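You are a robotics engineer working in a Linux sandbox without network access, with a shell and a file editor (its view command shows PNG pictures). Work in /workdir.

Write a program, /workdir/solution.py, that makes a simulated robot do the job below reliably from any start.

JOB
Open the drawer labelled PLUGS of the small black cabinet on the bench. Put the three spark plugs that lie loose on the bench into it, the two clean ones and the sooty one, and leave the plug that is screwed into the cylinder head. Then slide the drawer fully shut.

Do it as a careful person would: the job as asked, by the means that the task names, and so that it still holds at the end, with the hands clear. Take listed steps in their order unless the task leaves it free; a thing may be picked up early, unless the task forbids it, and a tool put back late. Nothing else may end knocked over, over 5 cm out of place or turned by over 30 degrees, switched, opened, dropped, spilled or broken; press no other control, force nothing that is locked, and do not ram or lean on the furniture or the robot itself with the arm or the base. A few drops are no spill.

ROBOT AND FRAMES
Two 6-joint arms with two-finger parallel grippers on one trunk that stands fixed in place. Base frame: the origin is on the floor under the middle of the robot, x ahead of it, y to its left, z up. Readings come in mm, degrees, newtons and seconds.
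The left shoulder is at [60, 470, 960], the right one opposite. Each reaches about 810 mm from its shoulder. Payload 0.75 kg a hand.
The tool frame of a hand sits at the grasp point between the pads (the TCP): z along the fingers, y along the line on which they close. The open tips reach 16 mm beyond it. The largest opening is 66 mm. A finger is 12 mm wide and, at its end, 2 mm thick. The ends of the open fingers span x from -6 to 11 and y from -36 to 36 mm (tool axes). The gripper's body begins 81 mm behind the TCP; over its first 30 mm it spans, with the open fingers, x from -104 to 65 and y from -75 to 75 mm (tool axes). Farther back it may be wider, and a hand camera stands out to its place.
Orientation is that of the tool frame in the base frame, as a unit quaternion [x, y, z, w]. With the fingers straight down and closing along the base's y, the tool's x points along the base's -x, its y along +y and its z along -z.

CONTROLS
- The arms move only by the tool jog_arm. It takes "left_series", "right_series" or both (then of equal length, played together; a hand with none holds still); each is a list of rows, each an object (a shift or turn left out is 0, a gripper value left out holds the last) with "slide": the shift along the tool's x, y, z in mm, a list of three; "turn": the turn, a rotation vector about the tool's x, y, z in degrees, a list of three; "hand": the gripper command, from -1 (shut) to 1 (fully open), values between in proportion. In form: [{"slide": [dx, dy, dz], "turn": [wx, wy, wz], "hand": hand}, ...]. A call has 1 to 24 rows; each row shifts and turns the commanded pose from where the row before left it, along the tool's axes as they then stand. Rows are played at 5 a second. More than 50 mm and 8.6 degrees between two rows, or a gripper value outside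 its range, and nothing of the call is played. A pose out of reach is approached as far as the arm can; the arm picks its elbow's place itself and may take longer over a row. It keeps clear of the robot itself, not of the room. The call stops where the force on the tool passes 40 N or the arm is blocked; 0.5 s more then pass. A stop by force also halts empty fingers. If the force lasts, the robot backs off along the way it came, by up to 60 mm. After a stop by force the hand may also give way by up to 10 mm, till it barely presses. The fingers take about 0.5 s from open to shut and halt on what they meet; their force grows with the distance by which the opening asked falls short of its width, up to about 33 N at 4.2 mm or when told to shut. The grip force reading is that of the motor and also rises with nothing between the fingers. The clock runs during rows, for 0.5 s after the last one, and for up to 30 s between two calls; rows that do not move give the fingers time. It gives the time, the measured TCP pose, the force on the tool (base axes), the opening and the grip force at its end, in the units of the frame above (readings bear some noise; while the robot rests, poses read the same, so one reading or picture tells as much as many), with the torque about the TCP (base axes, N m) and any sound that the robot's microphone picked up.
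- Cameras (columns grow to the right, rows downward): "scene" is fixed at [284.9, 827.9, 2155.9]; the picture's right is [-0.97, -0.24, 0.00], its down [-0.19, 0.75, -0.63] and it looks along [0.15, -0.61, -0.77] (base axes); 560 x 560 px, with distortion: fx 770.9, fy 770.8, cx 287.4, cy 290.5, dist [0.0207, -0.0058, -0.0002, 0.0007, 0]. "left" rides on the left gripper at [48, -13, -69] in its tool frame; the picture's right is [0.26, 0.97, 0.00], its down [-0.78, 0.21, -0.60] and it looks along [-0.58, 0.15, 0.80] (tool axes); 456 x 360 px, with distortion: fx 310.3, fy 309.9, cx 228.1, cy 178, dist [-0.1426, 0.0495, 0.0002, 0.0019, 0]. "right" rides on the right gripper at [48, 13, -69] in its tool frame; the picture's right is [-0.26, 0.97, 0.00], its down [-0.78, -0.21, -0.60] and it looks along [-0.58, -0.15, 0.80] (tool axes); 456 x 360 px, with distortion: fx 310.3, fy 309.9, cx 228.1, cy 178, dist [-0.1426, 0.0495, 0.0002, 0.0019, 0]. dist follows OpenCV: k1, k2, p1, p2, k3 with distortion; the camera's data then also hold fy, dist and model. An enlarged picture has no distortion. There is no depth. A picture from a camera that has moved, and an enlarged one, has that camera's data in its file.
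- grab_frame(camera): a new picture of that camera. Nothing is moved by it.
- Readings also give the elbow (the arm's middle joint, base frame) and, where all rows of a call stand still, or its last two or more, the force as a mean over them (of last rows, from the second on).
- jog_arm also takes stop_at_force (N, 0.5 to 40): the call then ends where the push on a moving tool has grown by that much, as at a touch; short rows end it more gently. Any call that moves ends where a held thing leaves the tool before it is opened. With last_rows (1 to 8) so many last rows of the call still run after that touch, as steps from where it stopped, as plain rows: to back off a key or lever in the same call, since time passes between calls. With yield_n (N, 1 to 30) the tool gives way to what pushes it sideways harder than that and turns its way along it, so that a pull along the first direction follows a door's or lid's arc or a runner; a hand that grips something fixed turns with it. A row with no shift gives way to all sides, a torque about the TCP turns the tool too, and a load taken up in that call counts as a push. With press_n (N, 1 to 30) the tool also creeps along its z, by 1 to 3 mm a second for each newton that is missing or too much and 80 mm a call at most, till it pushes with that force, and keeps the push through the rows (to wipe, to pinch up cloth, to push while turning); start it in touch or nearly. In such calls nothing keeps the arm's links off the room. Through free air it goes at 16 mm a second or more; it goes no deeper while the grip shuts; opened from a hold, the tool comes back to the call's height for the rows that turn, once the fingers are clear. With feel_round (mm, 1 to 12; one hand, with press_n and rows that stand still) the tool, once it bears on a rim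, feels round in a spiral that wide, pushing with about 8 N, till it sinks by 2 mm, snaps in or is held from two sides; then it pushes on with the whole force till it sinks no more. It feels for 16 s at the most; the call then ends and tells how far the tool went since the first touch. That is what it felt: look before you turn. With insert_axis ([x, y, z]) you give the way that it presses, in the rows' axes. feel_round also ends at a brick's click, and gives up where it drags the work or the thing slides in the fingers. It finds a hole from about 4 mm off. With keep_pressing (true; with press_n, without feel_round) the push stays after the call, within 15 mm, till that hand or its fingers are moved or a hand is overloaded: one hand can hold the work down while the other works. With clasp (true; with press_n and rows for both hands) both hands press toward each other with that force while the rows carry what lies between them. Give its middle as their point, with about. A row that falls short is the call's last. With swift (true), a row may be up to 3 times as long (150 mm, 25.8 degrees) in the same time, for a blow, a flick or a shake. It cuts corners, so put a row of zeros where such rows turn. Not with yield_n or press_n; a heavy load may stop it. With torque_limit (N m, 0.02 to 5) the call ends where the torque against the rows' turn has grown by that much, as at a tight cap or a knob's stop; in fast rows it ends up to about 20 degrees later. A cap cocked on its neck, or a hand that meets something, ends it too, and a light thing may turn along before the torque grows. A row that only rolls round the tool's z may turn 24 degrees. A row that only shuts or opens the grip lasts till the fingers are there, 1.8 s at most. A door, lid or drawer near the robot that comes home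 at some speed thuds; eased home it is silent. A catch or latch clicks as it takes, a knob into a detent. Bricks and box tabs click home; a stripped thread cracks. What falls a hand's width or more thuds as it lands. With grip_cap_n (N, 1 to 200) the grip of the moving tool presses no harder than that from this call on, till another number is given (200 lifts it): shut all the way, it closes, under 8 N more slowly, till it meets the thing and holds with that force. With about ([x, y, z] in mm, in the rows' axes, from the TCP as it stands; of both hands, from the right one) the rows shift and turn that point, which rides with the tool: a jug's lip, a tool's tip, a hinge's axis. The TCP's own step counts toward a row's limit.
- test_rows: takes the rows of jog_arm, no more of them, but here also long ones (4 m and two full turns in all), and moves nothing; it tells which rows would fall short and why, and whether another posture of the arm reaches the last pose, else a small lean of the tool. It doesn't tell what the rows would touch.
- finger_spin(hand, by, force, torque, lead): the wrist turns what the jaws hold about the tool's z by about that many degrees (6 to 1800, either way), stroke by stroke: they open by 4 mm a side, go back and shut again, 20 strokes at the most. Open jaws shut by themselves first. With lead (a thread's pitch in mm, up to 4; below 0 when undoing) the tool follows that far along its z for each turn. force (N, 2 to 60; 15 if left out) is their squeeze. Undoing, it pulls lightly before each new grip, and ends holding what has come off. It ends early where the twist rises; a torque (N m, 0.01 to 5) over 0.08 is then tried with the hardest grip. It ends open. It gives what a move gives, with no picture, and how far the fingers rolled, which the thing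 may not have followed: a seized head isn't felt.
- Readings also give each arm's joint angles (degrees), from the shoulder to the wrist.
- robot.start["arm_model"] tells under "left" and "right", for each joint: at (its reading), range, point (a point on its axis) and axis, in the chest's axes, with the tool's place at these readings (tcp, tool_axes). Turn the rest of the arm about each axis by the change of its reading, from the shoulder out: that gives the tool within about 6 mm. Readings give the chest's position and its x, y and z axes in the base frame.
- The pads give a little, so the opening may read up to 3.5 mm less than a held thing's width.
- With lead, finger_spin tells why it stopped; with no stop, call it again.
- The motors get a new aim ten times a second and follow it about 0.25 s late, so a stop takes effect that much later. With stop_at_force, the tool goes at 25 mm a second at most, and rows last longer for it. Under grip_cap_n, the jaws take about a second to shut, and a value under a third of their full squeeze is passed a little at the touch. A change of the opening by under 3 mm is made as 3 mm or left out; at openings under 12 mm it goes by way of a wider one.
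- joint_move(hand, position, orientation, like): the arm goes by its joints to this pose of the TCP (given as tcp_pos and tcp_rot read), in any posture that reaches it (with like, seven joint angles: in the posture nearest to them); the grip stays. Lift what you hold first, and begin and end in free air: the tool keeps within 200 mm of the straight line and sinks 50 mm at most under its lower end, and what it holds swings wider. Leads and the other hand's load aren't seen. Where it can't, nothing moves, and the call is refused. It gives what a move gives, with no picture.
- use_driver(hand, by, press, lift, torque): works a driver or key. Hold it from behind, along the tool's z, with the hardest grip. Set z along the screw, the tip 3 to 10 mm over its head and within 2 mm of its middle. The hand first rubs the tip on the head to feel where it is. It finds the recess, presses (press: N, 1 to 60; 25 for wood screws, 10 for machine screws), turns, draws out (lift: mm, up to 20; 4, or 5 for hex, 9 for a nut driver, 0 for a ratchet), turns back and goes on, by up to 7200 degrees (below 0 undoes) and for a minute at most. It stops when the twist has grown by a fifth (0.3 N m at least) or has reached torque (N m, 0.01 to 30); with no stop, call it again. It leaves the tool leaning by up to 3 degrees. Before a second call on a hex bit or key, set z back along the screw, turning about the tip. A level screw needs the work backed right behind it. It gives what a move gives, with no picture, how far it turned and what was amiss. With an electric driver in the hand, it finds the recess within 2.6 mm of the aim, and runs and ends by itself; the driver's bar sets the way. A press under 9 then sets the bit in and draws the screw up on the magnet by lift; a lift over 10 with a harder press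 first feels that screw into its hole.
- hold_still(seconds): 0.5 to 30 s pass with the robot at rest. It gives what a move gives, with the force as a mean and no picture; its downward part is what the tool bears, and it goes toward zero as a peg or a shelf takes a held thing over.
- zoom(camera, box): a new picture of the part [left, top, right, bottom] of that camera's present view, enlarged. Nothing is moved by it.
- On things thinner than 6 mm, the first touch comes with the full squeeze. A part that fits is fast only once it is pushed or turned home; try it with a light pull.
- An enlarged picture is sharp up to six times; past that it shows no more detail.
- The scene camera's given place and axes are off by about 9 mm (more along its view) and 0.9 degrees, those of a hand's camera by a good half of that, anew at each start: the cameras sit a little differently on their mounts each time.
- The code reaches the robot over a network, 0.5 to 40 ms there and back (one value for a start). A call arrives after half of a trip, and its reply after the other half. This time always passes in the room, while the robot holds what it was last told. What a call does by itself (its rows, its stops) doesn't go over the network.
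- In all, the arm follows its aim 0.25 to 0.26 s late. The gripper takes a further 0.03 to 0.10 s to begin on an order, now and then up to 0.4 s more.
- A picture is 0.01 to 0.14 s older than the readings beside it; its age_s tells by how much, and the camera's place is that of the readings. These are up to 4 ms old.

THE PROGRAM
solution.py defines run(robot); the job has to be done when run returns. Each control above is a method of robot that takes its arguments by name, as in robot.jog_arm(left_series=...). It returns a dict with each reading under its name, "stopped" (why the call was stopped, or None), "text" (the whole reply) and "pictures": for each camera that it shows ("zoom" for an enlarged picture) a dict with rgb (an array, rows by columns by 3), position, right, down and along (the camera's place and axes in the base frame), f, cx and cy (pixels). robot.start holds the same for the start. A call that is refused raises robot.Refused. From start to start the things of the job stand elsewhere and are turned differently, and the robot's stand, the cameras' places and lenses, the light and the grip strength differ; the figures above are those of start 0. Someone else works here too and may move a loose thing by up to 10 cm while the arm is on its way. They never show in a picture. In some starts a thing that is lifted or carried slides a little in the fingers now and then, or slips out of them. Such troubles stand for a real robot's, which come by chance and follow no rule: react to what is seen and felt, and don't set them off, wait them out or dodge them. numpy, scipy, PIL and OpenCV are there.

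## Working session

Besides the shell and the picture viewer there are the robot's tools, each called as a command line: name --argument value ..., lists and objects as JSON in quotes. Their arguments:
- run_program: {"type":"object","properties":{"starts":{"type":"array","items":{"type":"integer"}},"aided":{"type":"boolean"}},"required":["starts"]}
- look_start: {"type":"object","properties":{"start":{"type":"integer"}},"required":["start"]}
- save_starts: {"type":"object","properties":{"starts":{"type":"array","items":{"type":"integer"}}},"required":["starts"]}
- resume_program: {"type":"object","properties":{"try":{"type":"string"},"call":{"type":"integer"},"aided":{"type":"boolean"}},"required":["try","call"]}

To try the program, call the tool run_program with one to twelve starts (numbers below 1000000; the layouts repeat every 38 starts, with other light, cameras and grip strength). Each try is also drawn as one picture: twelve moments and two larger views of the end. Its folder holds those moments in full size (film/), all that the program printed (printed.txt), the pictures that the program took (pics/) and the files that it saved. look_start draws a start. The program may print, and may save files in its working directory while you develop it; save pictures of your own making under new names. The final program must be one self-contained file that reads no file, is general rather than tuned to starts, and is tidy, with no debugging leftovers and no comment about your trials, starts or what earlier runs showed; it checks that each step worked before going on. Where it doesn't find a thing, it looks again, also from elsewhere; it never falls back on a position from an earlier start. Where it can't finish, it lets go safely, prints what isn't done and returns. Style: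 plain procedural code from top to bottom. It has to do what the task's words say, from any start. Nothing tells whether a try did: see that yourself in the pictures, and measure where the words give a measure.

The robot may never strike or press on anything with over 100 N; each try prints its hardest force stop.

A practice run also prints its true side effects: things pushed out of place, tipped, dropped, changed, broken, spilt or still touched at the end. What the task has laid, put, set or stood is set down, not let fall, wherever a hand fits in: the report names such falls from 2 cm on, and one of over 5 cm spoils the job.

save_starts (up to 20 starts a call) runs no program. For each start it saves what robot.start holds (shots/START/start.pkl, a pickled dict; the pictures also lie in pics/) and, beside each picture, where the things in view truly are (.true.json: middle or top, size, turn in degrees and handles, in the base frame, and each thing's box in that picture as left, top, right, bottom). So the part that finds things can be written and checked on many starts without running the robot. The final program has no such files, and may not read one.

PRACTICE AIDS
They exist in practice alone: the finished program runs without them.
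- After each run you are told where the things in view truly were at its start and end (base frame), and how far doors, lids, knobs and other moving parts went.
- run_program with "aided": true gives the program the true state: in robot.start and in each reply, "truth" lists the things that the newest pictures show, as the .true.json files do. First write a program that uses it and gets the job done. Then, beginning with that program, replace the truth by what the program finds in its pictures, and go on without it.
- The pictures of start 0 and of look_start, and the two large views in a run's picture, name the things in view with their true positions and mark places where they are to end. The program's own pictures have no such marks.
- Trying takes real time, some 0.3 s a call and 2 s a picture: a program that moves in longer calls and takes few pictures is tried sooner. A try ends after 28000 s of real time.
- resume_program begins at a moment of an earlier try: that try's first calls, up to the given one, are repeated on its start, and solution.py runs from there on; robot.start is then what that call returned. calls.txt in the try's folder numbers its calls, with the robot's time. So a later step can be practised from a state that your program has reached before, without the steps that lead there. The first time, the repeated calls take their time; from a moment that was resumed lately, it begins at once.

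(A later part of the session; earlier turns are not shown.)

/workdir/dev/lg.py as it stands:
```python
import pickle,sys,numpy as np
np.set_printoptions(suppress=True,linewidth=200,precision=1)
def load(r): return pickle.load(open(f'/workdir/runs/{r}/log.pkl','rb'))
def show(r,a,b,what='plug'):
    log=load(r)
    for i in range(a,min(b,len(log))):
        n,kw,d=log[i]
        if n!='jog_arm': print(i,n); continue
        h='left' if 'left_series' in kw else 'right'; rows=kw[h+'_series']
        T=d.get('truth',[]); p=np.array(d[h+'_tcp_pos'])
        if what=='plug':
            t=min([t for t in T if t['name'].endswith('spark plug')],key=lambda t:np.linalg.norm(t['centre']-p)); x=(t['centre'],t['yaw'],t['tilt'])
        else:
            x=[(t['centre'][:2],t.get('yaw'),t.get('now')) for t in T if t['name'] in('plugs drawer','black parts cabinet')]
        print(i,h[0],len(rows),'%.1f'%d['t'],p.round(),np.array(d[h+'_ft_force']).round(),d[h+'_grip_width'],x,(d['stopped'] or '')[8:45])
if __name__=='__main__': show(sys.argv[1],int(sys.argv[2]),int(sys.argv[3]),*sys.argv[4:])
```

```bash
cd /workdir/dev; sed -n 960,1501p main.py
```

```text
    feet = lattice(np.linspace(15, out - 12, 8), np.linspace(-34, 34, 7), DRAWER_FLOOR + np.array([1, 7, 13]))
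    tops = feet + 76 * heading(turns[:, :1])
    which, foot = np.nonzero((np.abs(tops[..., 1]) < 41) & (tops[..., 0] > 9) & (tops[..., 0] < out + 15))
    yaw, tilt, roll = turns[which].T + [[job.cabinet[3]], [0], [0]]
    hover = feet[foot, 2] - DRAWER_FLOOR
    foot = from_cabinet(job.cabinet, feet[foot] + label_place(job.cell, out))
    frame = turn(2, yaw) @ turn(1, -tilt) @ turn(0, roll)
    place = foot + 26.5 * frame[..., 0] + 7.2 * np.cos(tilt)[:, None] * UP
    lying = foot + 26.5 * heading(yaw) + (PLUG_HEIGHT - hover)[:, None] * UP
    fall = (place + 13 * frame[..., 0] - lying)[:, 2]
    walls = furniture(job, out)[:-1]
    room = np.min([plug_room(job, place + rise * UP, frame[..., 0], walls) for rise in (0, 25, 50)], 0)
    cost = room_cost(room + 2, 6) + (fall / 14)**3 + hover / 4 + (roll / .3)**2
    for plug in job.inside:
        gap = (axis_distance(plug_balls(place, frame[..., 0]), plug) - PLUG_BALLS[:, 1]).min(-1) - 9
        cost += np.where(gap > 0, .7 * np.maximum(20 - plug_gap(lying, yaw, plug), 0), np.inf)
    keep = np.argsort(cost)[:max(np.sum(cost < 36), 1500)]
    return cost[keep], place[keep], frame[keep], lying[keep], yaw[keep]


def drawer_puts(job, arm, out, poses):
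    """For each grasp: the least cost of putting a plug into the drawer, the joint readings and where it will lie."""
    base, place, frame, lying, yaw = poses
    puts = []
    for kind, (tcp, axes) in enumerate(zip(*grasp_frame(GRASPS))):
        tcp, axes = place + frame @ tcp, frame @ axes
        (q, ok), (above, ok_above) = (joints_for(arm, tcp + rise * UP, axes) for rise in (0, PUT_RISE))
        ok = np.flatnonzero(ok & ok_above)
        room = np.minimum(hand_room(job, arm, q[ok], RELEASE_WIDTH, out, job.inside),
                          hand_room(job, arm, (q + above)[ok] / 2, RELEASE_WIDTH, out, []))
        cost = np.full(len(base), np.inf)
        cost[ok] = base[ok] + room_cost(room, 3) + stretch_cost(arm, tcp[ok] + PUT_RISE * UP, axes[ok])
        i = cost.argmin()
        puts.append(SimpleNamespace(kind=kind, cost=cost[i], q=q[i], place=lying[i], yaw=yaw[i], final=True))
    return puts


def relay_spots(job):
    """Places before the cabinet where a plug can be laid down and taken anew, with the grasps of both arms."""
    poses = lattice((-95, -70), np.arange(-400, 361, 40), np.radians(np.arange(0, 360, 22.5)))
    yaws = poses[:, 2] + job.cabinet[3]
    places = from_cabinet(job.cabinet, np.c_[poses[:, :2], np.full(len(poses), BENCH_Z + PLUG_HEIGHT)])
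    places -= 11 * heading(yaws)
    grasps = {name: bench_grasps(job, arm, places, yaws, DRAWER_TRAVEL, [], SQUARE) for name, arm in job.arms.items()}
    return places, yaws, grasps


def other_plugs(job, plug):
    return [other for other in job.plugs if other is not plug]


def destinations(job, plug):
    """For each arm, where it can put this plug with each grasp, and what the whole way into the drawer costs."""
    out = job.out if is_open(job) else DRAWER_TRAVEL
    poses = drawer_poses(job, out)
    puts = {name: drawer_puts(job, arm, out, poses) for name, arm in job.arms.items()}
    places, yaws, grasps = job.spots
    crowding = sum((np.maximum(110 - plug_gap(places, yaws, other), 0) / 12)**2 for other in other_plugs(job, plug))
    there, back = (np.linalg.norm(places - end, axis=1) / 80 for end in (plug.place, job.cabinet[:3]))
    finish = {name: np.array([put.cost for put in puts[name]]) for name in HANDS}
    for _ in range(2):
        onward = RELAY_COST + crowding + back + np.min([grasps[name][0] + finish[name] for name in HANDS], (0, 2))
        relay = {name: grasps[name][0] + (there + onward)[:, None] for name in HANDS}
        finish = {name: np.minimum(finish[name], (relay[name] - there[:, None]).min(0)) for name in HANDS}
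    return {name: puts[name] + [SimpleNamespace(kind=kind, cost=relay[name][i, kind], q=grasps[name][1][i, kind],
                                                place=places[i], yaw=yaws[i], final=False)
                                for kind, i in enumerate(relay[name].argmin(0))] for name in HANDS}


def plan_move(job, plug, out, goals):
    """The cheapest way to take this plug with the drawer `out`: cost, arm, joint readings and destination."""
    moves = []
    for name, arm in job.arms.items():
        cost, q = bench_grasps(job, arm, plug.place[None], np.array([plug.yaw]), out, other_plugs(job, plug), TWISTED)
        moves += [SimpleNamespace(cost=cost[0, goal.kind] + goal.cost, arm=arm, q=q[0, goal.kind], goal=goal)
                  for goal in goals[name] if out > 5 or not goal.final]
    return min(moves, key=lambda move: (move.cost, np.linalg.norm(move.arm.shoulder - plug.place)))


def rake_prospects(job, plug, bearings):
    """How hard a plug is still to get at after a push along each bearing; very hard where it should not go."""
    places = plug.place + np.linspace(0, RAKE_STROKE, 6)[:, None, None] * heading(bearings)
    yaws, others = np.full(len(bearings), plug.yaw), other_plugs(job, plug)
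    room = plug_room(job, places, heading(yaws), boxes(job, 0))
    depth = to_cabinet(job.cabinet, places)[..., 0] - BENCH_AREA[0, 0]
    grasps = [bench_grasps(job, arm, places[-1], yaws, 0, others, SQUARE)[0] for arm in job.arms.values()]
    grasp = np.min(grasps, (0, 2))
    free = (room.min(0) > np.minimum(room[0], 8) - 2) & (depth[-1] > 35) & ((depth[-1] < depth[0]) | (grasp < np.inf))
    for other in others:
        free &= plug_gap(places[-1], yaws, other) > 25
    return np.where(free, np.minimum(grasp, 30) / 2 + depth[-1] / 4, 500)


def rake_costs(job, arm, plug, rakes):
    """For each rake: what the hand's way costs, by how much it lacks room or reach, and its joint readings."""
    bearing, touch, gap, raised, azimuth, lean, roll = rakes.T
    way, axes = heading(bearing), turn(2, azimuth) @ turn(1, np.pi + lean) @ turn(2, roll)
    balls, radii = hand_balls(arm, 0)
    height = (radii - axes[:, 2] @ (balls - FINGERTIP).T)[:, :FINGER_COUNT].max(-1) + 2 - PLUG_HEIGHT
    meet = plug.place + touch[:, None] * heading(plug.yaw) + height[:, None] * UP - axes @ FINGERTIP
    start, end, back = meet - gap[:, None] * way, meet + (RAKE_STROKE - 10) * way, -STAND_OFF * axes[..., 2]
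    above = start + raised[:, None] * UP
    tcp = np.array([above + back, above, start, (start + end) / 2, end, end + back + 15 * UP])
    q = joints_for(arm, tcp, axes)[0]
    room = np.min([hand_room(job, arm, pose, 0, 0, other_plugs(job, plug)) for pose in q], 0)
    fingers = above[:, None] + balls[:FINGER_COUNT] @ flip(axes)
    overlap = (radii[:FINGER_COUNT] + 9 - axis_distance(fingers, plug)).max(-1)
    beyond = 50 * np.maximum(JOINT_LOW - q, q - JOINT_HIGH).max((0, 2))
    lack = np.max([2 - room, overlap, stretch(arm, tcp, axes).max(0) - MAX_STRETCH, beyond, 0 * room], 0)
    lever = (touch - 5) * np.sin(plug.yaw - bearing)
    return (.7 * np.maximum(12 - room, 0) + stretch_cost(arm, tcp, axes).max(0) + (lever / 9)**2 + raised**2 / 4
            + (lean / .45)**2), lack, np.swapaxes(q, 0, 1)


def plan_rake(job, plug):
    """The arm and the joint readings for a stroke that pushes a plug into the open, found by random search."""
    bearings = np.radians(np.arange(0, 360, 10))
    prospects, plans = rake_prospects(job, plug, bearings), []
    for arm in job.arms.values():
        rakes = job.dice.uniform(*RAKE_BOUNDS.T, (4000, 7))
        for spread in .8**np.arange(12):
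            cost, lack, q = rake_costs(job, arm, plug, rakes)
            prospect = np.interp(rakes[:, 0], bearings, prospects, period=2 * np.pi)
            best = np.argsort(cost + prospect + 20 * lack)[:60]
            plans += [(cost[i] + prospect[i], arm, q[i]) for i in best if lack[i] == 0 and prospect[i] < 200]
            steps = spread * job.dice.normal(size=(20, 60, 7)) * [.3, 9, 4, 3, .3, .12, .4]
            rakes = np.clip(np.concatenate([rakes[best], *(rakes[best] + steps)]), *RAKE_BOUNDS.T)
    if not plans:
        raise Trouble('a plug cannot be reached')
    return min(plans, key=lambda plan: plan[0])[1:]


# ---------------------------------------------------------------- the drawer

def nearest_arm(job, point):
    return min(job.arms.values(), key=lambda arm: np.linalg.norm(arm.shoulder - point))


def drawer_in_view(job, view):
    """The cabinet's pose and how far the drawer is out; None if the view does not tell."""
    quads = np.array(bright_quads(view)).reshape(-1, 4, 2)
    if len(quads) < 4:
        return None
    corners = np.array([label_corners(cell) for cell in GRID if cell != job.cell])
    miss = np.abs(project(view, from_cabinet(job.cabinet, corners))[:, None] - quads).max((2, 3))
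    corners, pixels = corners[miss.min(1) < 28], quads[miss.argmin(1)[miss.min(1) < 28]]
    if len(corners) < 3:
        return None

    def picture_of(points, v):
        return project(view, from_cabinet(v[:4], points @ spin([*v[4:], 0]).T))

    fit = least_squares(lambda v: np.r_[(picture_of(corners, v) - pixels).ravel(), 60 * v[4:]],
                        np.r_[job.cabinet, 0, 0], loss='soft_l1', f_scale=.5, x_scale=[1, 1, 1, .004, .004, .004])
    outs = np.arange(-4, DRAWER_TRAVEL + 12, .1)
    miss = np.abs(picture_of(np.array([label_corners(job.cell, out) for out in outs]), fit.x)[:, None] - quads)
    miss = np.sqrt((miss**2).mean((2, 3))).min(1)
    if np.median(np.abs(fit.fun)) > .6 or miss.min() > 3:
        return None
    return np.r_[fit.x[:2], job.cabinet[2], fit.x[3]], outs[miss.argmin()]


def measure_drawer(job):
    """See how far the drawer is out, and where the loose cabinet stands now."""
    arm = nearest_arm(job, job.cabinet[:3])
    set_fingers(job, arm, OPENING)
    target = from_cabinet(job.cabinet, label_place(np.add(job.cell, 1) / 2, job.out / 2))
    eyes = label_place(job.cell) + lattice((-300, -260, -220), np.arange(-200, 101, 50), (0, 50, 100))
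    choices = viewpoints(job, arm, target, from_cabinet(job.cabinet, eyes))
    corners = from_cabinet(job.cabinet, [label_corners(cell, job.out * (cell == job.cell)) for cell in GRID])
    whole = shows(job, arm, choices, OPENING, corners.reshape(-1, 3)).reshape(-1, len(GRID), 4).all(-1)
    own = GRID.index(job.cell)
    slant = np.arccos(unit(corners[own].mean(0) - camera_pose(arm, choices)[0]) @ heading(job.cabinet[3]))
    worth = 9 * whole[:, own] + np.minimum(whole.sum(1), 7) - 6 * np.abs(slant - .55) - effort(arm, choices) / 2
    for view in views_from(job, arm, choices, worth, 4):
        seen = drawer_in_view(job, view)
        if seen:
            job.cabinet, job.out = seen
            return
    raise Trouble('the drawer could not be seen')


def pinch_tab(job):
    """Take the drawer's flat tab between level fingers; returns the arm and its joint readings."""
    spot = np.mean(TAB_BOX, 0) * [0, 1, 1] - [5, 0, 0]
    tips = from_cabinet(job.cabinet, [label_place(job.cell, out) + spot for out in (job.out, -15, DRAWER_TRAVEL + 60)])
    options = []
    for arm, swing, side in product(job.arms.values(), np.radians([0, 10, -10, 20, -20, 30, -30]), (1, -1)):
        axes = turn(2, job.cabinet[3] + swing) @ np.array([[0, 0, 1], [side, 0, 0], [0, side, 0]])
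        q, ok = joints_for(arm, tips - axes @ FINGERTIP, np.broadcast_to(axes, (3, 3, 3)))
        if ok.all():
            options.append((4 * abs(swing) + np.abs(q[:, 5]).max() / 3 + abs(q[1, 0]), arm, q[0]))
    if not options:
        raise Trouble('no arm reaches the drawer')
    _, arm, q = min(options, key=lambda option: option[0])
    set_fingers(job, arm, PICK_WIDTH)
    way_out = line(arm, q, -55 * heading(job.cabinet[3]))[0]
    travel(job, arm, way_out[-1])
    settle(job, arm, way_out[-1], 3)
    descend(job, arm, q, way_out)
    settle(job, arm, q)
    set_fingers(job, arm, 0)
    return arm, q


def drag_tab(job, arm, q, goal, weight):
    """Ease the pinched drawer from q to the state `goal`.

    The cabinet is light, and the soft arm swerves under load. So the hand is steered back to a
    straight line, and it bears down by `weight` mm so that the cabinet keeps its hold on the bench."""
    start, axes, _ = tool_pose(arm, q)
    before, length, sign = job.out, abs(goal - job.out), np.sign(goal - job.out)
    way = -sign * heading(job.cabinet[3])
    side = np.cross(UP, way)
    asked, done = -weight * UP, 0.
    follow(job, arm, [joints_for(arm, start + asked, axes)[0]], step=4)
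    while length - done > 1 and asked @ way - done < 30:
        asked = asked + way * min(length - done, 15, 34 - asked @ way + done)
        follow(job, arm, [joints_for(arm, start + asked, axes)[0]], step=4)
        moved = tool_pose(arm, arm.q)[0] - start
        done = moved @ way
        job.out = max(before + sign * done, 0)
        asked = asked - .7 * (moved @ side) * side
    follow(job, arm, [joints_for(arm, start + (done + 3) * way, axes)[0]], step=4)


def slide_drawer(job, opened):
    """Open the drawer or shut it, and see that it has got there."""
    for tries in range(4):
        if np.linalg.norm(job.cabinet[:2] - job.cabinet_home) > 35:
            raise Trouble('the cabinet slides with its drawer')
        arm, q = pinch_tab(job)
        if EMPTY_WIDTH < arm.width < 9:
            drag_tab(job, arm, q, DRAWER_TRAVEL + 3 if opened else -6, 6 + 4 * tries)
        set_fingers(job, arm, PICK_WIDTH)
        withdraw(job, arm, -45 * heading(job.cabinet[3]))
        measure_drawer(job)
        if is_open(job) if opened else job.out < 1:
            return
    raise Trouble('the drawer does not ' + ('open' if opened else 'shut'))


def count_inside(job):
    """Look into the open drawer, count the plugs and note where they lie."""
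    middle = from_cabinet(job.cabinet, label_place(job.cell, job.out) + [62, 0, DRAWER_FLOOR + PLUG_HEIGHT])
    arm = nearest_arm(job, middle)
    set_fingers(job, arm, OPENING)
    eyes = middle + lattice((-70, -45, -20), (-40, -20, 0, 20, 40), (150, 180, 210))
    choices = viewpoints(job, arm, middle, eyes, 25)
    floor = middle + lattice((-55, -25, 0, 25, 50, 65, 80), (-38, 0, 38), [0])
    worth = shows(job, arm, choices, OPENING, floor).sum(1) - effort(arm, choices) / 3
    low, high, seen = middle[:2] - [60, 48], middle[:2] + [75, 48], []
    for view in views_from(job, arm, choices, worth, 3):
        seen = max(seen, plugs_in_view(job, view, low, high, middle[2], 16), key=len)
        if len(seen) >= job.put:
            break
    job.inside.sort(key=lambda plug: -min([np.linalg.norm(plug.place - new.place) for new in seen], default=0))
    job.inside, job.counted = seen + job.inside[:max(job.put - len(seen), 0)], len(seen)


# ---------------------------------------------------------------- finding the plugs

def failures_at(job, plug):
    return sum(np.linalg.norm(plug.place - place) < 8 for place in job.failed_places)


def note_plugs(job, view):
    """Bring the list of plugs on the bench up to date with this view; returns those that it shows."""
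    low, high = job.cabinet_home + BENCH_AREA
    seen = [plug for plug in plugs_in_view(job, view, low, high, job.cabinet[2] + BENCH_Z + PLUG_HEIGHT)
            if failures_at(job, plug) < 5]
    job.plugs = seen + [plug for plug in job.plugs
                        if all(plug_gap(plug.place, plug.yaw, new) > 12 for new in seen)
                        and not shows(job, view.arm, view.q, view.width, plug_ends(plug, 12)).all()]
    return seen


def well_shown(job, arm, q, spots):
    """Whether a plug at each of these spots of the bench would be seen whole and from above."""
    around = (spots[:, None] + lattice((-36, 36), (-36, 36), [0])).reshape(-1, 3)
    framed = in_picture(arm, q, OPENING, around).reshape(*q.shape[:-1], len(spots), 4).all(-1)
    steep = unit(camera_pose(arm, q)[0][..., None, :] - spots)[..., 2] > .6
    return framed & steep & shows(job, arm, q, OPENING, spots)


def search_bench(job, wanted):
    """Look over the bench, outward from where a plug was last missed; returns whether so many are known."""
    spots = lattice(*(np.arange(low + 12, high, 35) for low, high in BENCH_AREA.T), [BENCH_Z + PLUG_HEIGHT])
    spots = from_cabinet(job.cabinet, spots[box_distance(spots, furniture(job, 0)) > 15])
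    spots = spots[np.argsort(np.linalg.norm(spots - job.missed, axis=1))]
    while len(spots) and len(job.plugs) < wanted:
        arm = nearest_arm(job, spots[0])
        set_fingers(job, arm, OPENING)
        eyes = lattice((-210, -150, -90, -30), (-110, -40, 40, 110), (170, 290)) + job.dice.uniform(-20, 20, 3)
        choices = viewpoints(job, arm, spots[0], spots[0] + eyes)
        cover = well_shown(job, arm, choices, spots[:120])
        done = np.arange(len(spots)) == 0
        for view in views_from(job, arm, choices, 100 * cover[:, 0] + cover.sum(1) - 2 * effort(arm, choices), 1):
            note_plugs(job, view)
            done[:120] |= well_shown(job, arm, view.q, spots[:120])
        spots = spots[~done]
    return len(job.plugs) >= wanted


def forget(job, plug):
    job.plugs, job.missed = other_plugs(job, plug), plug.place


def look_closely(job, arm, plug):
    """Measure a plug from above and return it anew."""
    set_fingers(job, arm, OPENING)
    middle = plug.place + 11 * heading(plug.yaw)
    eyes = lattice((-170, -120, -70, -20), (-110, -55, 0, 55, 110), (115, 150, 190)) + job.dice.uniform(-15, 15, 3)
    choices = viewpoints(job, arm, middle, middle + eyes, 22)
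    sight = camera_pose(arm, choices)[0] - middle
    framed = in_picture(arm, choices, OPENING, middle + lattice((-45, 45), (-45, 45), [0])).all(1)
    whole = shows(job, arm, choices, OPENING, plug_ends(plug, 6)).all(1)
    worth = (20 * whole + 5 * framed + 6 * unit(sight)[:, 2] - 4 * np.abs(unit(sight) @ heading(plug.yaw))
             - np.linalg.norm(sight, axis=1) / 100 - effort(arm, choices) / 3)
    for view in views_from(job, arm, choices, worth, 2):
        seen = min(note_plugs(job, view), key=lambda seen: np.linalg.norm(seen.place - plug.place), default=None)
        if seen and plug_gap(seen.place, seen.yaw, plug) < 15:
            return seen
    forget(job, plug)
    raise Trouble('a plug is not where it was')


def still_there(view, plug):
    """Whether the plug's white ceramic shows where it is expected."""
    steps = lattice(np.linspace(-4, 4, 3), np.linspace(-4, 4, 9), np.radians([-5, 0, 5]))
    poses = np.c_[plug.place[:2] + steps[:, :2] @ turn(2, plug.yaw)[:2, :2].T, plug.yaw + steps[:, 2]]
    return outline_fit(view, log_colours(view), poses, plug.place[2])[1].max() > .45


# ---------------------------------------------------------------- moving the plugs

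def behind(arm, q):
    """The shift that takes the fingers straight back off a plug."""
    return -STAND_OFF * tool_pose(arm, q)[1][:, 2]


def way_up(job, arm, q):
    """The way off the bench with a plug in hand: as far from its edge as reach and cabinet allow."""
    tcp, axes, _ = tool_pose(arm, q)
    depth = to_cabinet(job.cabinet, tcp + axes @ arm.held.mean(0))[0] - BENCH_AREA[0, 0]
    inward = np.clip(70 - depth, 0, 30) * heading(job.cabinet[3])
    need = min(clearance(job, arm, q, -np.inf), 8) - 1
    for shift in (STAND_OFF * UP + inward, STAND_OFF * UP, (STAND_OFF * UP + behind(arm, q)) / 2):
        path, ok = line(arm, q, shift, leaning=True)
        if ok and clearance(job, arm, path, -np.inf).min() > need:
            return path
    return line(arm, q, behind(arm, q))[0]


def plan_carry(job, move):
    """The plug in the tool's axes, its way off the bench, its way across, and the way out of its destination."""
    tcp, axes = grasp_frame(GRASPS[move.goal.kind])
    arm = copy(move.arm)
    arm.held = (plug_balls(np.zeros(3), heading(0)) - tcp) @ axes
    lift = way_up(job, arm, move.q)
    way_out = line(arm, move.goal.q, PUT_RISE * UP)[0] if move.goal.final else way_up(job, arm, move.goal.q)
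    arm.q = lift[-1]
    return SimpleNamespace(held=arm.held, lift=lift, across=free_way(job, arm, way_out[-1]), way_out=way_out)


def pick_up(job, plug, move):
    """Take a plug by its ceramic, after a last look that it still lies there; the second time, the fingers decide."""
    arm, way_out = move.arm, line(move.arm, move.q, behind(move.arm, move.q))[0]
    set_fingers(job, arm, PICK_WIDTH)
    travel(job, arm, way_out[-1])
    settle(job, arm, way_out[-1], 3)
    forget(job, plug)
    job.failed_places.append(plug.place)
    if failures_at(job, plug) == 1 and not still_there(take_view(job, arm), plug):
        raise Trouble('a plug is not where it was')
    descend(job, arm, move.q, way_out)
    set_fingers(job, arm, 0)
    if not CERAMIC_WIDTH[0] < arm.width < CERAMIC_WIDTH[1]:
        set_fingers(job, arm, PICK_WIDTH)
        withdraw(job, arm, behind(arm, move.q))
        raise Trouble('the fingers missed the ceramic')
    job.failed_places.pop()
    arm.origin = SimpleNamespace(q=move.q, place=plug.place, yaw=plug.yaw, final=False)


def put_down(job, arm, goal, across, way_out):
    """Carry the plug to its destination, lower it till it touches and let go."""
    follow(job, arm, across, step=22, rest=2)
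    settle(job, arm, way_out[-1], 3)
    descend(job, arm, goal.q, way_out)
    if arm.width < EMPTY_WIDTH:
        raise Trouble('a plug has left the fingers')
    arm.held = None
    set_fingers(job, arm, RELEASE_WIDTH if goal.final else PICK_WIDTH)
    (job.inside if goal.final else job.plugs).append(goal)
    job.put += goal.final
    withdraw(job, arm, PUT_RISE * UP if goal.final else behind(arm, goal.q))


def rake(job, plug):
    """Push a plug that no grasp reaches into the open, with shut fingers."""
    job.rakes, job.sweeps = job.rakes + 1, 0
    arm, path = plan_rake(job, plug)
    set_fingers(job, arm, 0)
    travel(job, arm, path[0])
    settle(job, arm, path[0], 3)
    forget(job, plug)
    follow(job, arm, path[1:2], step=10)
    settle(job, arm, path[1])
    follow(job, arm, path[2:], step=6)


def next_plug(job):
    """The plug to move next, its move, and whether the drawer has to be open for that; None if there is none.

    Plugs that have to be passed on or raked come before the drawer opens; after that the hardest comes first."""
    plans = []
    for plug in job.plugs:
        goals = destinations(job, plug)
        opened, shut = (plan_move(job, plug, out, goals) for out in (job.out if is_open(job) else DRAWER_TRAVEL, 0))
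        if is_open(job) and opened.cost < np.inf:
            plans.append((-opened.cost, plug, opened, True))
        elif opened.goal.final and opened.cost < np.inf and opened.cost <= shut.cost:
            plans.append((1000 + opened.cost, plug, opened, True))
        elif shut.cost < np.inf or job.rakes < MOST_RAKES:
            plans.append((min(shut.cost, 500), plug, shut, False))
    return min(plans, key=lambda plan: plan[0])[1:] if plans else None


def move_a_plug(job, plug, planned, opened):
    """Take one plug a stage further: into the drawer, or to where that can be done from."""
    if (opened and not is_open(job)) or (not opened and job.out > 5):
        slide_drawer(job, opened)
        return
    plug = look_closely(job, planned.arm, plug)
    move = plan_move(job, plug, job.out, destinations(job, plug))
    if move.cost > planned.cost + 15:
        return
    if move.cost == np.inf:
        rake(job, plug)
        return
    carry = plan_carry(job, move)
    pick_up(job, plug, move)
    move.arm.held = carry.held
    follow(job, move.arm, carry.lift, step=15, rest=0)
    put_down(job, move.arm, move.goal, carry.across, carry.way_out)
    if move.goal.final:
        count_inside(job)


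def free_hand(job, arm):
    """Lay back a plug that the hand still holds, let go of all else, and get into free air."""
    note(job, job.robot.hold_still(seconds=1))
    if arm.held is not None and arm.width < EMPTY_WIDTH:
        job.missed, arm.held = tool_pose(arm, arm.q)[0], None
    if arm.held is None and arm.asked == 0:
        set_fingers(job, arm, RELEASE_WIDTH)
    back_off(job, arm)
    if arm.held is not None:
        way_out = way_up(job, arm, arm.origin.q)
        put_down(job, arm, arm.origin, free_way(job, arm, way_out[-1]), way_out)


def attempt(job, step, *details, tries=1):
    """Do a step; if it fails, free the hands and try again. Returns whether it worked."""
    for _ in range(tries):
        try:
            step(job, *details)
            return True
        except Trouble as trouble:
            print('A step failed:', trouble)
        for arm in job.arms.values():
            for _ in range(0 if arm.parked else 4):
                try:
                    free_hand(job, arm)
                    break
                except Trouble as trouble:
                    print('Freeing a hand failed:', trouble)
    return False


def stow_plugs(job):
    """Move plugs until all are seen in the drawer, or two sweeps over the bench show no more of them."""
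    job.spots, job.cabinet_home = relay_spots(job), job.cabinet[:2]
    job.missed = from_cabinet(job.cabinet, [-70, 0, BENCH_Z])
    for _ in range(60):
        wanted = max(PLUG_COUNT - job.put, int(job.counted < PLUG_COUNT))
        if any(arm.held is not None for arm in job.arms.values()):
            raise Trouble('a plug cannot be laid down')
        if len(job.plugs) < wanted and job.sweeps < (1 if job.plugs else 2):
            attempt(job, search_bench, wanted)
            job.sweeps += len(job.plugs) < wanted
            continue
        plan = next_plug(job)
        if plan is None:
            break
        if not attempt(job, move_a_plug, *plan):
            job.sweeps = 0
    if job.counted < PLUG_COUNT and is_open(job):
        attempt(job, count_inside)


# ---------------------------------------------------------------- the job

def make_arm(start, name):
    model, picture = start['arm_model'][name], start['pictures'][name]
    axes = Rotation.from_matrix(np.transpose(model['tool_axes'])).as_matrix()
    return SimpleNamespace(name=name, shoulder=np.add(start['chest position'], model['point'][1]),
                           lens=axes.T @ (picture['position'] - np.array(start[name + '_tcp_pos'])),
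                           lens_axes=axes.T @ picture_axes(picture), error=np.zeros(15), way=np.zeros(6),
                           trim=np.zeros(6), strain=.15, asked=OPENING, held=None, origin=None, parked=True)


def make_job(robot):
    """All that is known. Until the cabinet is found, the arms keep out of the space over the bench."""
    job = SimpleNamespace(robot=robot, arms={name: make_arm(robot.start, name) for name in HANDS},
                          sights=[], lettering={}, cell=(0, 0), out=0., plugs=[], inside=[], failed_places=[],
                          put=0, counted=0, sweeps=0, rakes=0, dice=np.random.default_rng(0))
    note(job, robot.start)
    for arm in job.arms.values():
        arm.home, arm.aim = arm.q.copy(), arm.q.copy()
    job.cabinet = np.array([2000., 0, job.arms['left'].shoulder[2] + 130, 0])
    job.keep_out = ([-1560, -2000, -1000], [0, 2000, 100])
    return job


def run(robot):
    job = make_job(robot)
    if (attempt(job, find_cabinet, tries=2)
            and all(attempt(job, survey_cabinet, arm, tries=2) for arm in job.arms.values())
            and attempt(job, choose_drawer)):
        attempt(job, stow_plugs)
        if job.out > 1:
            attempt(job, slide_drawer, False, tries=2)
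    for arm in job.arms.values():
        if not arm.parked:
            attempt(job, park, arm, tries=2)
    stowed = max(job.put, job.counted)
    if stowed < PLUG_COUNT:
        print(f'Not done: only {stowed} of {PLUG_COUNT} plugs are in the drawer.')
    if job.out > 1:
        print(f'Not done: the drawer is {job.out:.0f} mm out.')
```

```bash
cd /workdir/dev; python t36.py 027_start48 165 180; python lg.py 027_start48 165 180 | cut -c1-260; cat t36.py | head -40
```

```text
165 grab_frame
166 l 6 tip [687. 306. 942.] z [ 0.54 -0.47 -0.69] s 532 [-18.   4.   5.] [698.0, 302.0, 929.0] -86.0 0
167 l 2 tip [688. 306. 941.] z [ 0.55 -0.47 -0.69] s 532 [-7.  2. 13.] [698.0, 302.0, 929.0] -86.0 1
168 l 2 tip [686. 304. 941.] z [ 0.54 -0.48 -0.69] s 531 [ 2. -2. 18.] [698.0, 302.0, 929.0] -86.0 1
169 l 2 tip [686. 305. 940.] z [ 0.54 -0.47 -0.7 ] s 532 [-2.  2. 20.] [698.0, 302.0, 929.0] -86.0 1
170 l 2 tip [686. 305. 940.] z [ 0.54 -0.47 -0.7 ] s 532 [-7. -1. 22.] [698.0, 302.0, 929.0] -86.0 1
171 l 2 tip [686. 305. 940.] z [ 0.54 -0.47 -0.7 ] s 532 [ 2. -1. 28.] [698.0, 302.0, 929.0] -86.0 1
172 l 2 tip [686. 305. 940.] z [ 0.54 -0.47 -0.7 ] s 532 [ 1. -1. 31.] [698.0, 302.0, 929.0] -86.0 1
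173 l 5 tip [688. 306. 923.] z [ 0.52 -0.47 -0.71] s 534 [-11.   2.  -0.] [689.0, 306.0, 930.0] -14.0 0
174 hold_still
175 l 15 tip [650. 318. 976.] z [ 0.53 -0.47 -0.7 ] s 507 [22. -4. -2.] [689.0, 306.0, 930.0] -14.0 0
176 l 3 tip [648. 318. 975.] z [ 0.53 -0.47 -0.71] s 507 [16. -4. -1.] [689.0, 306.0, 930.0] -14.0 0
177 l 22 tip [ 504.  307. 1139.] z [ 0.81 -0.17 -0.56] s 419 [14. -6.  6.] [545.0, 127.0, 1072.0] 122.0 0
178 grab_frame
179 l 9 tip [ 636.  342. 1044.] z [ 0.63 -0.31 -0.71] s 502 [-19.   0.  -5.] [689.0, 306.0, 930.0] -14.0 0
165 grab_frame
166 l 6 428.0 [685. 309. 962.] [-18.   4.   5.] 33.6 ([698.0, 302.0, 929.0], -86.0, 0) 
167 l 2 428.9 [686. 309. 961.] [-7.  2. 13.] 33.6 ([698.0, 302.0, 929.0], -86.0, 1) 
168 l 2 429.8 [685. 307. 961.] [ 2. -2. 18.] 33.6 ([698.0, 302.0, 929.0], -86.0, 1) 
169 l 2 430.7 [685. 308. 960.] [-2.  2. 20.] 33.6 ([698.0, 302.0, 929.0], -86.0, 1) 
170 l 2 431.6 [685. 308. 960.] [-7. -1. 22.] 33.6 ([698.0, 302.0, 929.0], -86.0, 1) 
171 l 2 432.5 [685. 309. 960.] [ 2. -1. 28.] 33.6 ([698.0, 302.0, 929.0], -86.0, 1) 
172 l 2 433.4 [685. 309. 960.] [ 1. -1. 31.] 33.6 ([698.0, 302.0, 929.0], -86.0, 1) 
173 l 5 434.8 [687. 309. 943.] [-11.   2.  -0.] 33.2 ([689.0, 306.0, 930.0], -14.0, 0) in row 5 (left hand): the force on th
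174 hold_still
175 l 15 439.8 [648. 321. 996.] [22. -4. -2.] 33.6 ([689.0, 306.0, 930.0], -14.0, 0) 
176 l 3 441.1 [647. 322. 994.] [16. -4. -1.] 65.6 ([689.0, 306.0, 930.0], -14.0, 0) 
177 l 22 446.1 [ 492.  304. 1155.] [14. -6.  6.] 65.6 ([545.0, 127.0, 1072.0], 122.0, 0) 
178 grab_frame
179 l 9 450.1 [ 630.  344. 1062.] [-19.   0.  -5.] 65.6 ([689.0, 306.0, 930.0], -14.0, 0) 
from lib import *
run=sys.argv[1]
job,vs=load_views(run)
log=pickle.load(open(f'/workdir/runs/{run}/log.pkl','rb'))
for i in range(int(sys.argv[2]),int(sys.argv[3])):
    n,kw,d=log[i]
    if n!='jog_arm': print(i,n); continue
    h='left' if 'left_series' in kw else 'right'; arm=job.arms[h]; note(job,d)
    tcp,axes,_=tool_pose(arm,arm.q); tip=tcp+axes@FINGERTIP
    t=min([t for t in d['truth'] if t['name'].endswith('spark plug')],key=lambda t:np.linalg.norm(t['centre']-tip))
    print(i,h[0],len(kw[h+'_series']),'tip',tip.round(),'z',axes[:,2],'s',round(stretch(arm,tcp,axes)),np.array(d[h+'_ft_force']).round(),t['centre'],t['yaw'],t['tilt'])
```

```bash
cd /workdir/dev; python t36.py 027_start47 104 116; python lg.py 027_start47 104 116 | cut -c1-260
```

```text
104 l 2 tip [464.  -7. 932.] z [ 0.7  -0.05 -0.71] s 545 [-12.  22.  -2.] [480.0, -4.0, 930.0] 179.0 0
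105 l 5 tip [471.  -9. 926.] z [ 0.71 -0.05 -0.71] s 548 [-13.  21.  -0.] [480.0, -4.0, 930.0] 179.0 0
106 l 3 tip [471.  -9. 926.] z [ 0.71 -0.05 -0.7 ] s 548 [-10.  20.   0.] [482.0, -6.0, 930.0] 177.0 1
107 l 8 tip [483. -10. 978.] z [ 0.71 -0.09 -0.69] s 560 [ -0.  -0. -10.] [493.0, -8.0, 981.0] 175.0 2
108 l 24 tip [ 545.  108. 1154.] z [ 0.66 -0.2  -0.72] s 587 [-22.  21. -17.] [551.0, 102.0, 1156.0] 144.0 19
109 l 6 tip [ 544.  122. 1150.] z [ 0.53 -0.27 -0.8 ] s 595 [-24.  18. -20.] [545.0, 112.0, 1148.0] 120.0 31
110 l 3 tip [ 546.  123. 1142.] z [ 0.53 -0.26 -0.81] s 594 [-13.  10. -13.] [547.0, 113.0, 1141.0] 121.0 31
111 l 3 tip [ 543.  126. 1151.] z [ 0.54 -0.27 -0.8 ] s 593 [10. -9.  0.] [545.0, 115.0, 1150.0] 120.0 31
112 l 2 tip [ 544.  127. 1154.] z [ 0.54 -0.26 -0.8 ] s 594 [-19.  16. -15.] [545.0, 117.0, 1152.0] 121.0 31
113 l 2 tip [ 545.  123. 1146.] z [ 0.53 -0.27 -0.8 ] s 593 [-15.  12. -11.] [547.0, 113.0, 1144.0] 120.0 31
114 l 13 tip [ 547.  124. 1090.] z [ 0.53 -0.26 -0.81] s 564 [ 24. -18.  11.] [548.0, 114.0, 1089.0] 121.0 32
115 l 2 tip [ 546.  125. 1093.] z [ 0.53 -0.26 -0.8 ] s 563 [ 23. -19.  10.] [547.0, 115.0, 1092.0] 120.0 32
104 l 2 270.2 [454.  -3. 947.] [-12.  22.  -2.] 33.9 ([480.0, -4.0, 930.0], 179.0, 0) 
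105 l 5 271.7 [460.  -5. 941.] [-13.  21.  -0.] 33.9 ([480.0, -4.0, 930.0], 179.0, 0) 
106 l 3 273.0 [461.  -6. 941.] [-10.  20.   0.] 10.6 ([482.0, -6.0, 930.0], 177.0, 1) 
107 l 8 275.1 [472.  -6. 992.] [ -0.  -0. -10.] 10.6 ([493.0, -8.0, 981.0], 175.0, 2) 
108 l 24 280.5 [ 534.  113. 1165.] [-22.  21. -17.] 10.6 ([551.0, 102.0, 1156.0], 144.0, 19) 
109 l 6 282.2 [ 534.  128. 1160.] [-24.  18. -20.] 10.6 ([545.0, 112.0, 1148.0], 120.0, 31) 
110 l 3 283.6 [ 536.  129. 1153.] [-13.  10. -13.] 10.6 ([547.0, 113.0, 1141.0], 121.0, 31) in row 3 (left hand): the force on th
111 l 3 284.7 [ 533.  132. 1162.] [10. -9.  0.] 10.6 ([545.0, 115.0, 1150.0], 120.0, 31) 
112 l 2 285.8 [ 534.  133. 1164.] [-19.  16. -15.] 10.6 ([545.0, 117.0, 1152.0], 121.0, 31) 
113 l 2 286.7 [ 535.  130. 1157.] [-15.  12. -11.] 10.6 ([547.0, 113.0, 1144.0], 120.0, 31) 
114 l 13 289.8 [ 536.  130. 1101.] [ 24. -18.  11.] 10.6 ([548.0, 114.0, 1089.0], 121.0, 32) 
115 l 2 290.7 [ 535.  131. 1104.] [ 23. -19.  10.] 10.6 ([547.0, 115.0, 1092.0], 120.0, 32) 
```

```bash
cd /workdir/dev; python lg.py 027_start48 150 167 | cut -c1-200; grep -n "" /workdir/runs/027_start48/printed.txt | tail -40 | cut -c1-220
```

```text
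150 l 22 388.8 [ 513.  111. 1183.] [-19.  10. -14.] 10.4 ([510.0, 122.0, 1155.0], -61.0, 34) 
151 l 11 391.5 [ 517.  112. 1127.] [ 21. -13.   8.] 10.4 ([514.0, 122.0, 1099.0], -61.0, 34) 
152 l 2 392.4 [ 516.  113. 1128.] [ 20. -11.   8.] 10.4 ([512.0, 123.0, 1101.0], -61.0, 34) 
153 l 5 393.9 [ 516.  112. 1117.] [ 20. -11.   6.] 10.4 ([512.0, 122.0, 1090.0], -61.0, 34) 
154 l 3 395.0 [ 515.  112. 1119.] [13. -7.  1.] 23.6 ([506.0, 96.0, 1072.0], -41.0, 120) 
155 l 13 398.1 [ 512.  111. 1188.] [-19.  11. -13.] 23.6 ([506.0, 96.0, 1072.0], -41.0, 120) 
156 l 3 399.4 [ 512.  110. 1188.] [-14.   8.  -9.] 65.6 ([506.0, 96.0, 1072.0], -41.0, 120) 
157 l 21 404.1 [ 486.  152. 1177.] [ 19. -12.  10.] 65.6 ([506.0, 96.0, 1072.0], -41.0, 120) 
158 grab_frame
159 l 24 411.8 [ 571.  251. 1147.] [-3.  0.  2.] 65.6 ([545.0, 127.0, 1072.0], 122.0, 0) 
160 l 18 415.9 [ 634.  299. 1032.] [ 2. -2.  6.] 65.6 ([691.0, 307.0, 930.0], -86.0, 0) 
161 grab_frame
162 l 3 419.9 [ 634.  300. 1030.] [-8.  4. -0.] 33.6 ([691.0, 307.0, 930.0], -86.0, 0) 
163 l 24 425.4 [658. 334. 992.] [-16.   0.  -1.] 33.6 ([691.0, 307.0, 930.0], -86.0, 0) 
164 l 2 426.3 [657. 333. 986.] [-18.   1.  -3.] 33.6 ([691.0, 307.0, 930.0], -86.0, 0) 
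165 grab_frame
166 l 6 428.0 [685. 309. 962.] [-18.   4.   5.] 33.6 ([698.0, 302.0, 929.0], -86.0, 0) 
1:[ 572.  123. 1092.]
2:63 r [-105 -357] 248 c34 [ -85 -204] ok
3:out 121.4 [-1. -0.]
4:107 l [ 83 129] 269 c29 IN !110 a plug is not where it was
5:117 l [ -82 -203] 160 c15 IN ok seen 1
6:140 l [ 12 253] 326 c7 IN ok seen 2
7:162 l [115 204] 276 c73 [-81 160] [stop@173 in row 5 (left hand): the force on the tool passed i]
8:!174 the left arm stopped in row 5 (left hand): the force on the 
9:181 l [102 196] 342 c36 [-81 160] ok
10:202 l [-79 163] 357 c7 IN ok seen 3
11:out 0.0 [ 7. -1.]
```

```bash
cp /workdir/dev/main.py /workdir/solution.py; cd /workdir; python -c "import ast;ast.parse(open('solution.py').read())"; md5sum solution.py
```

```text
2b01a76385224232c666d190a49dbb6c  solution.py
```

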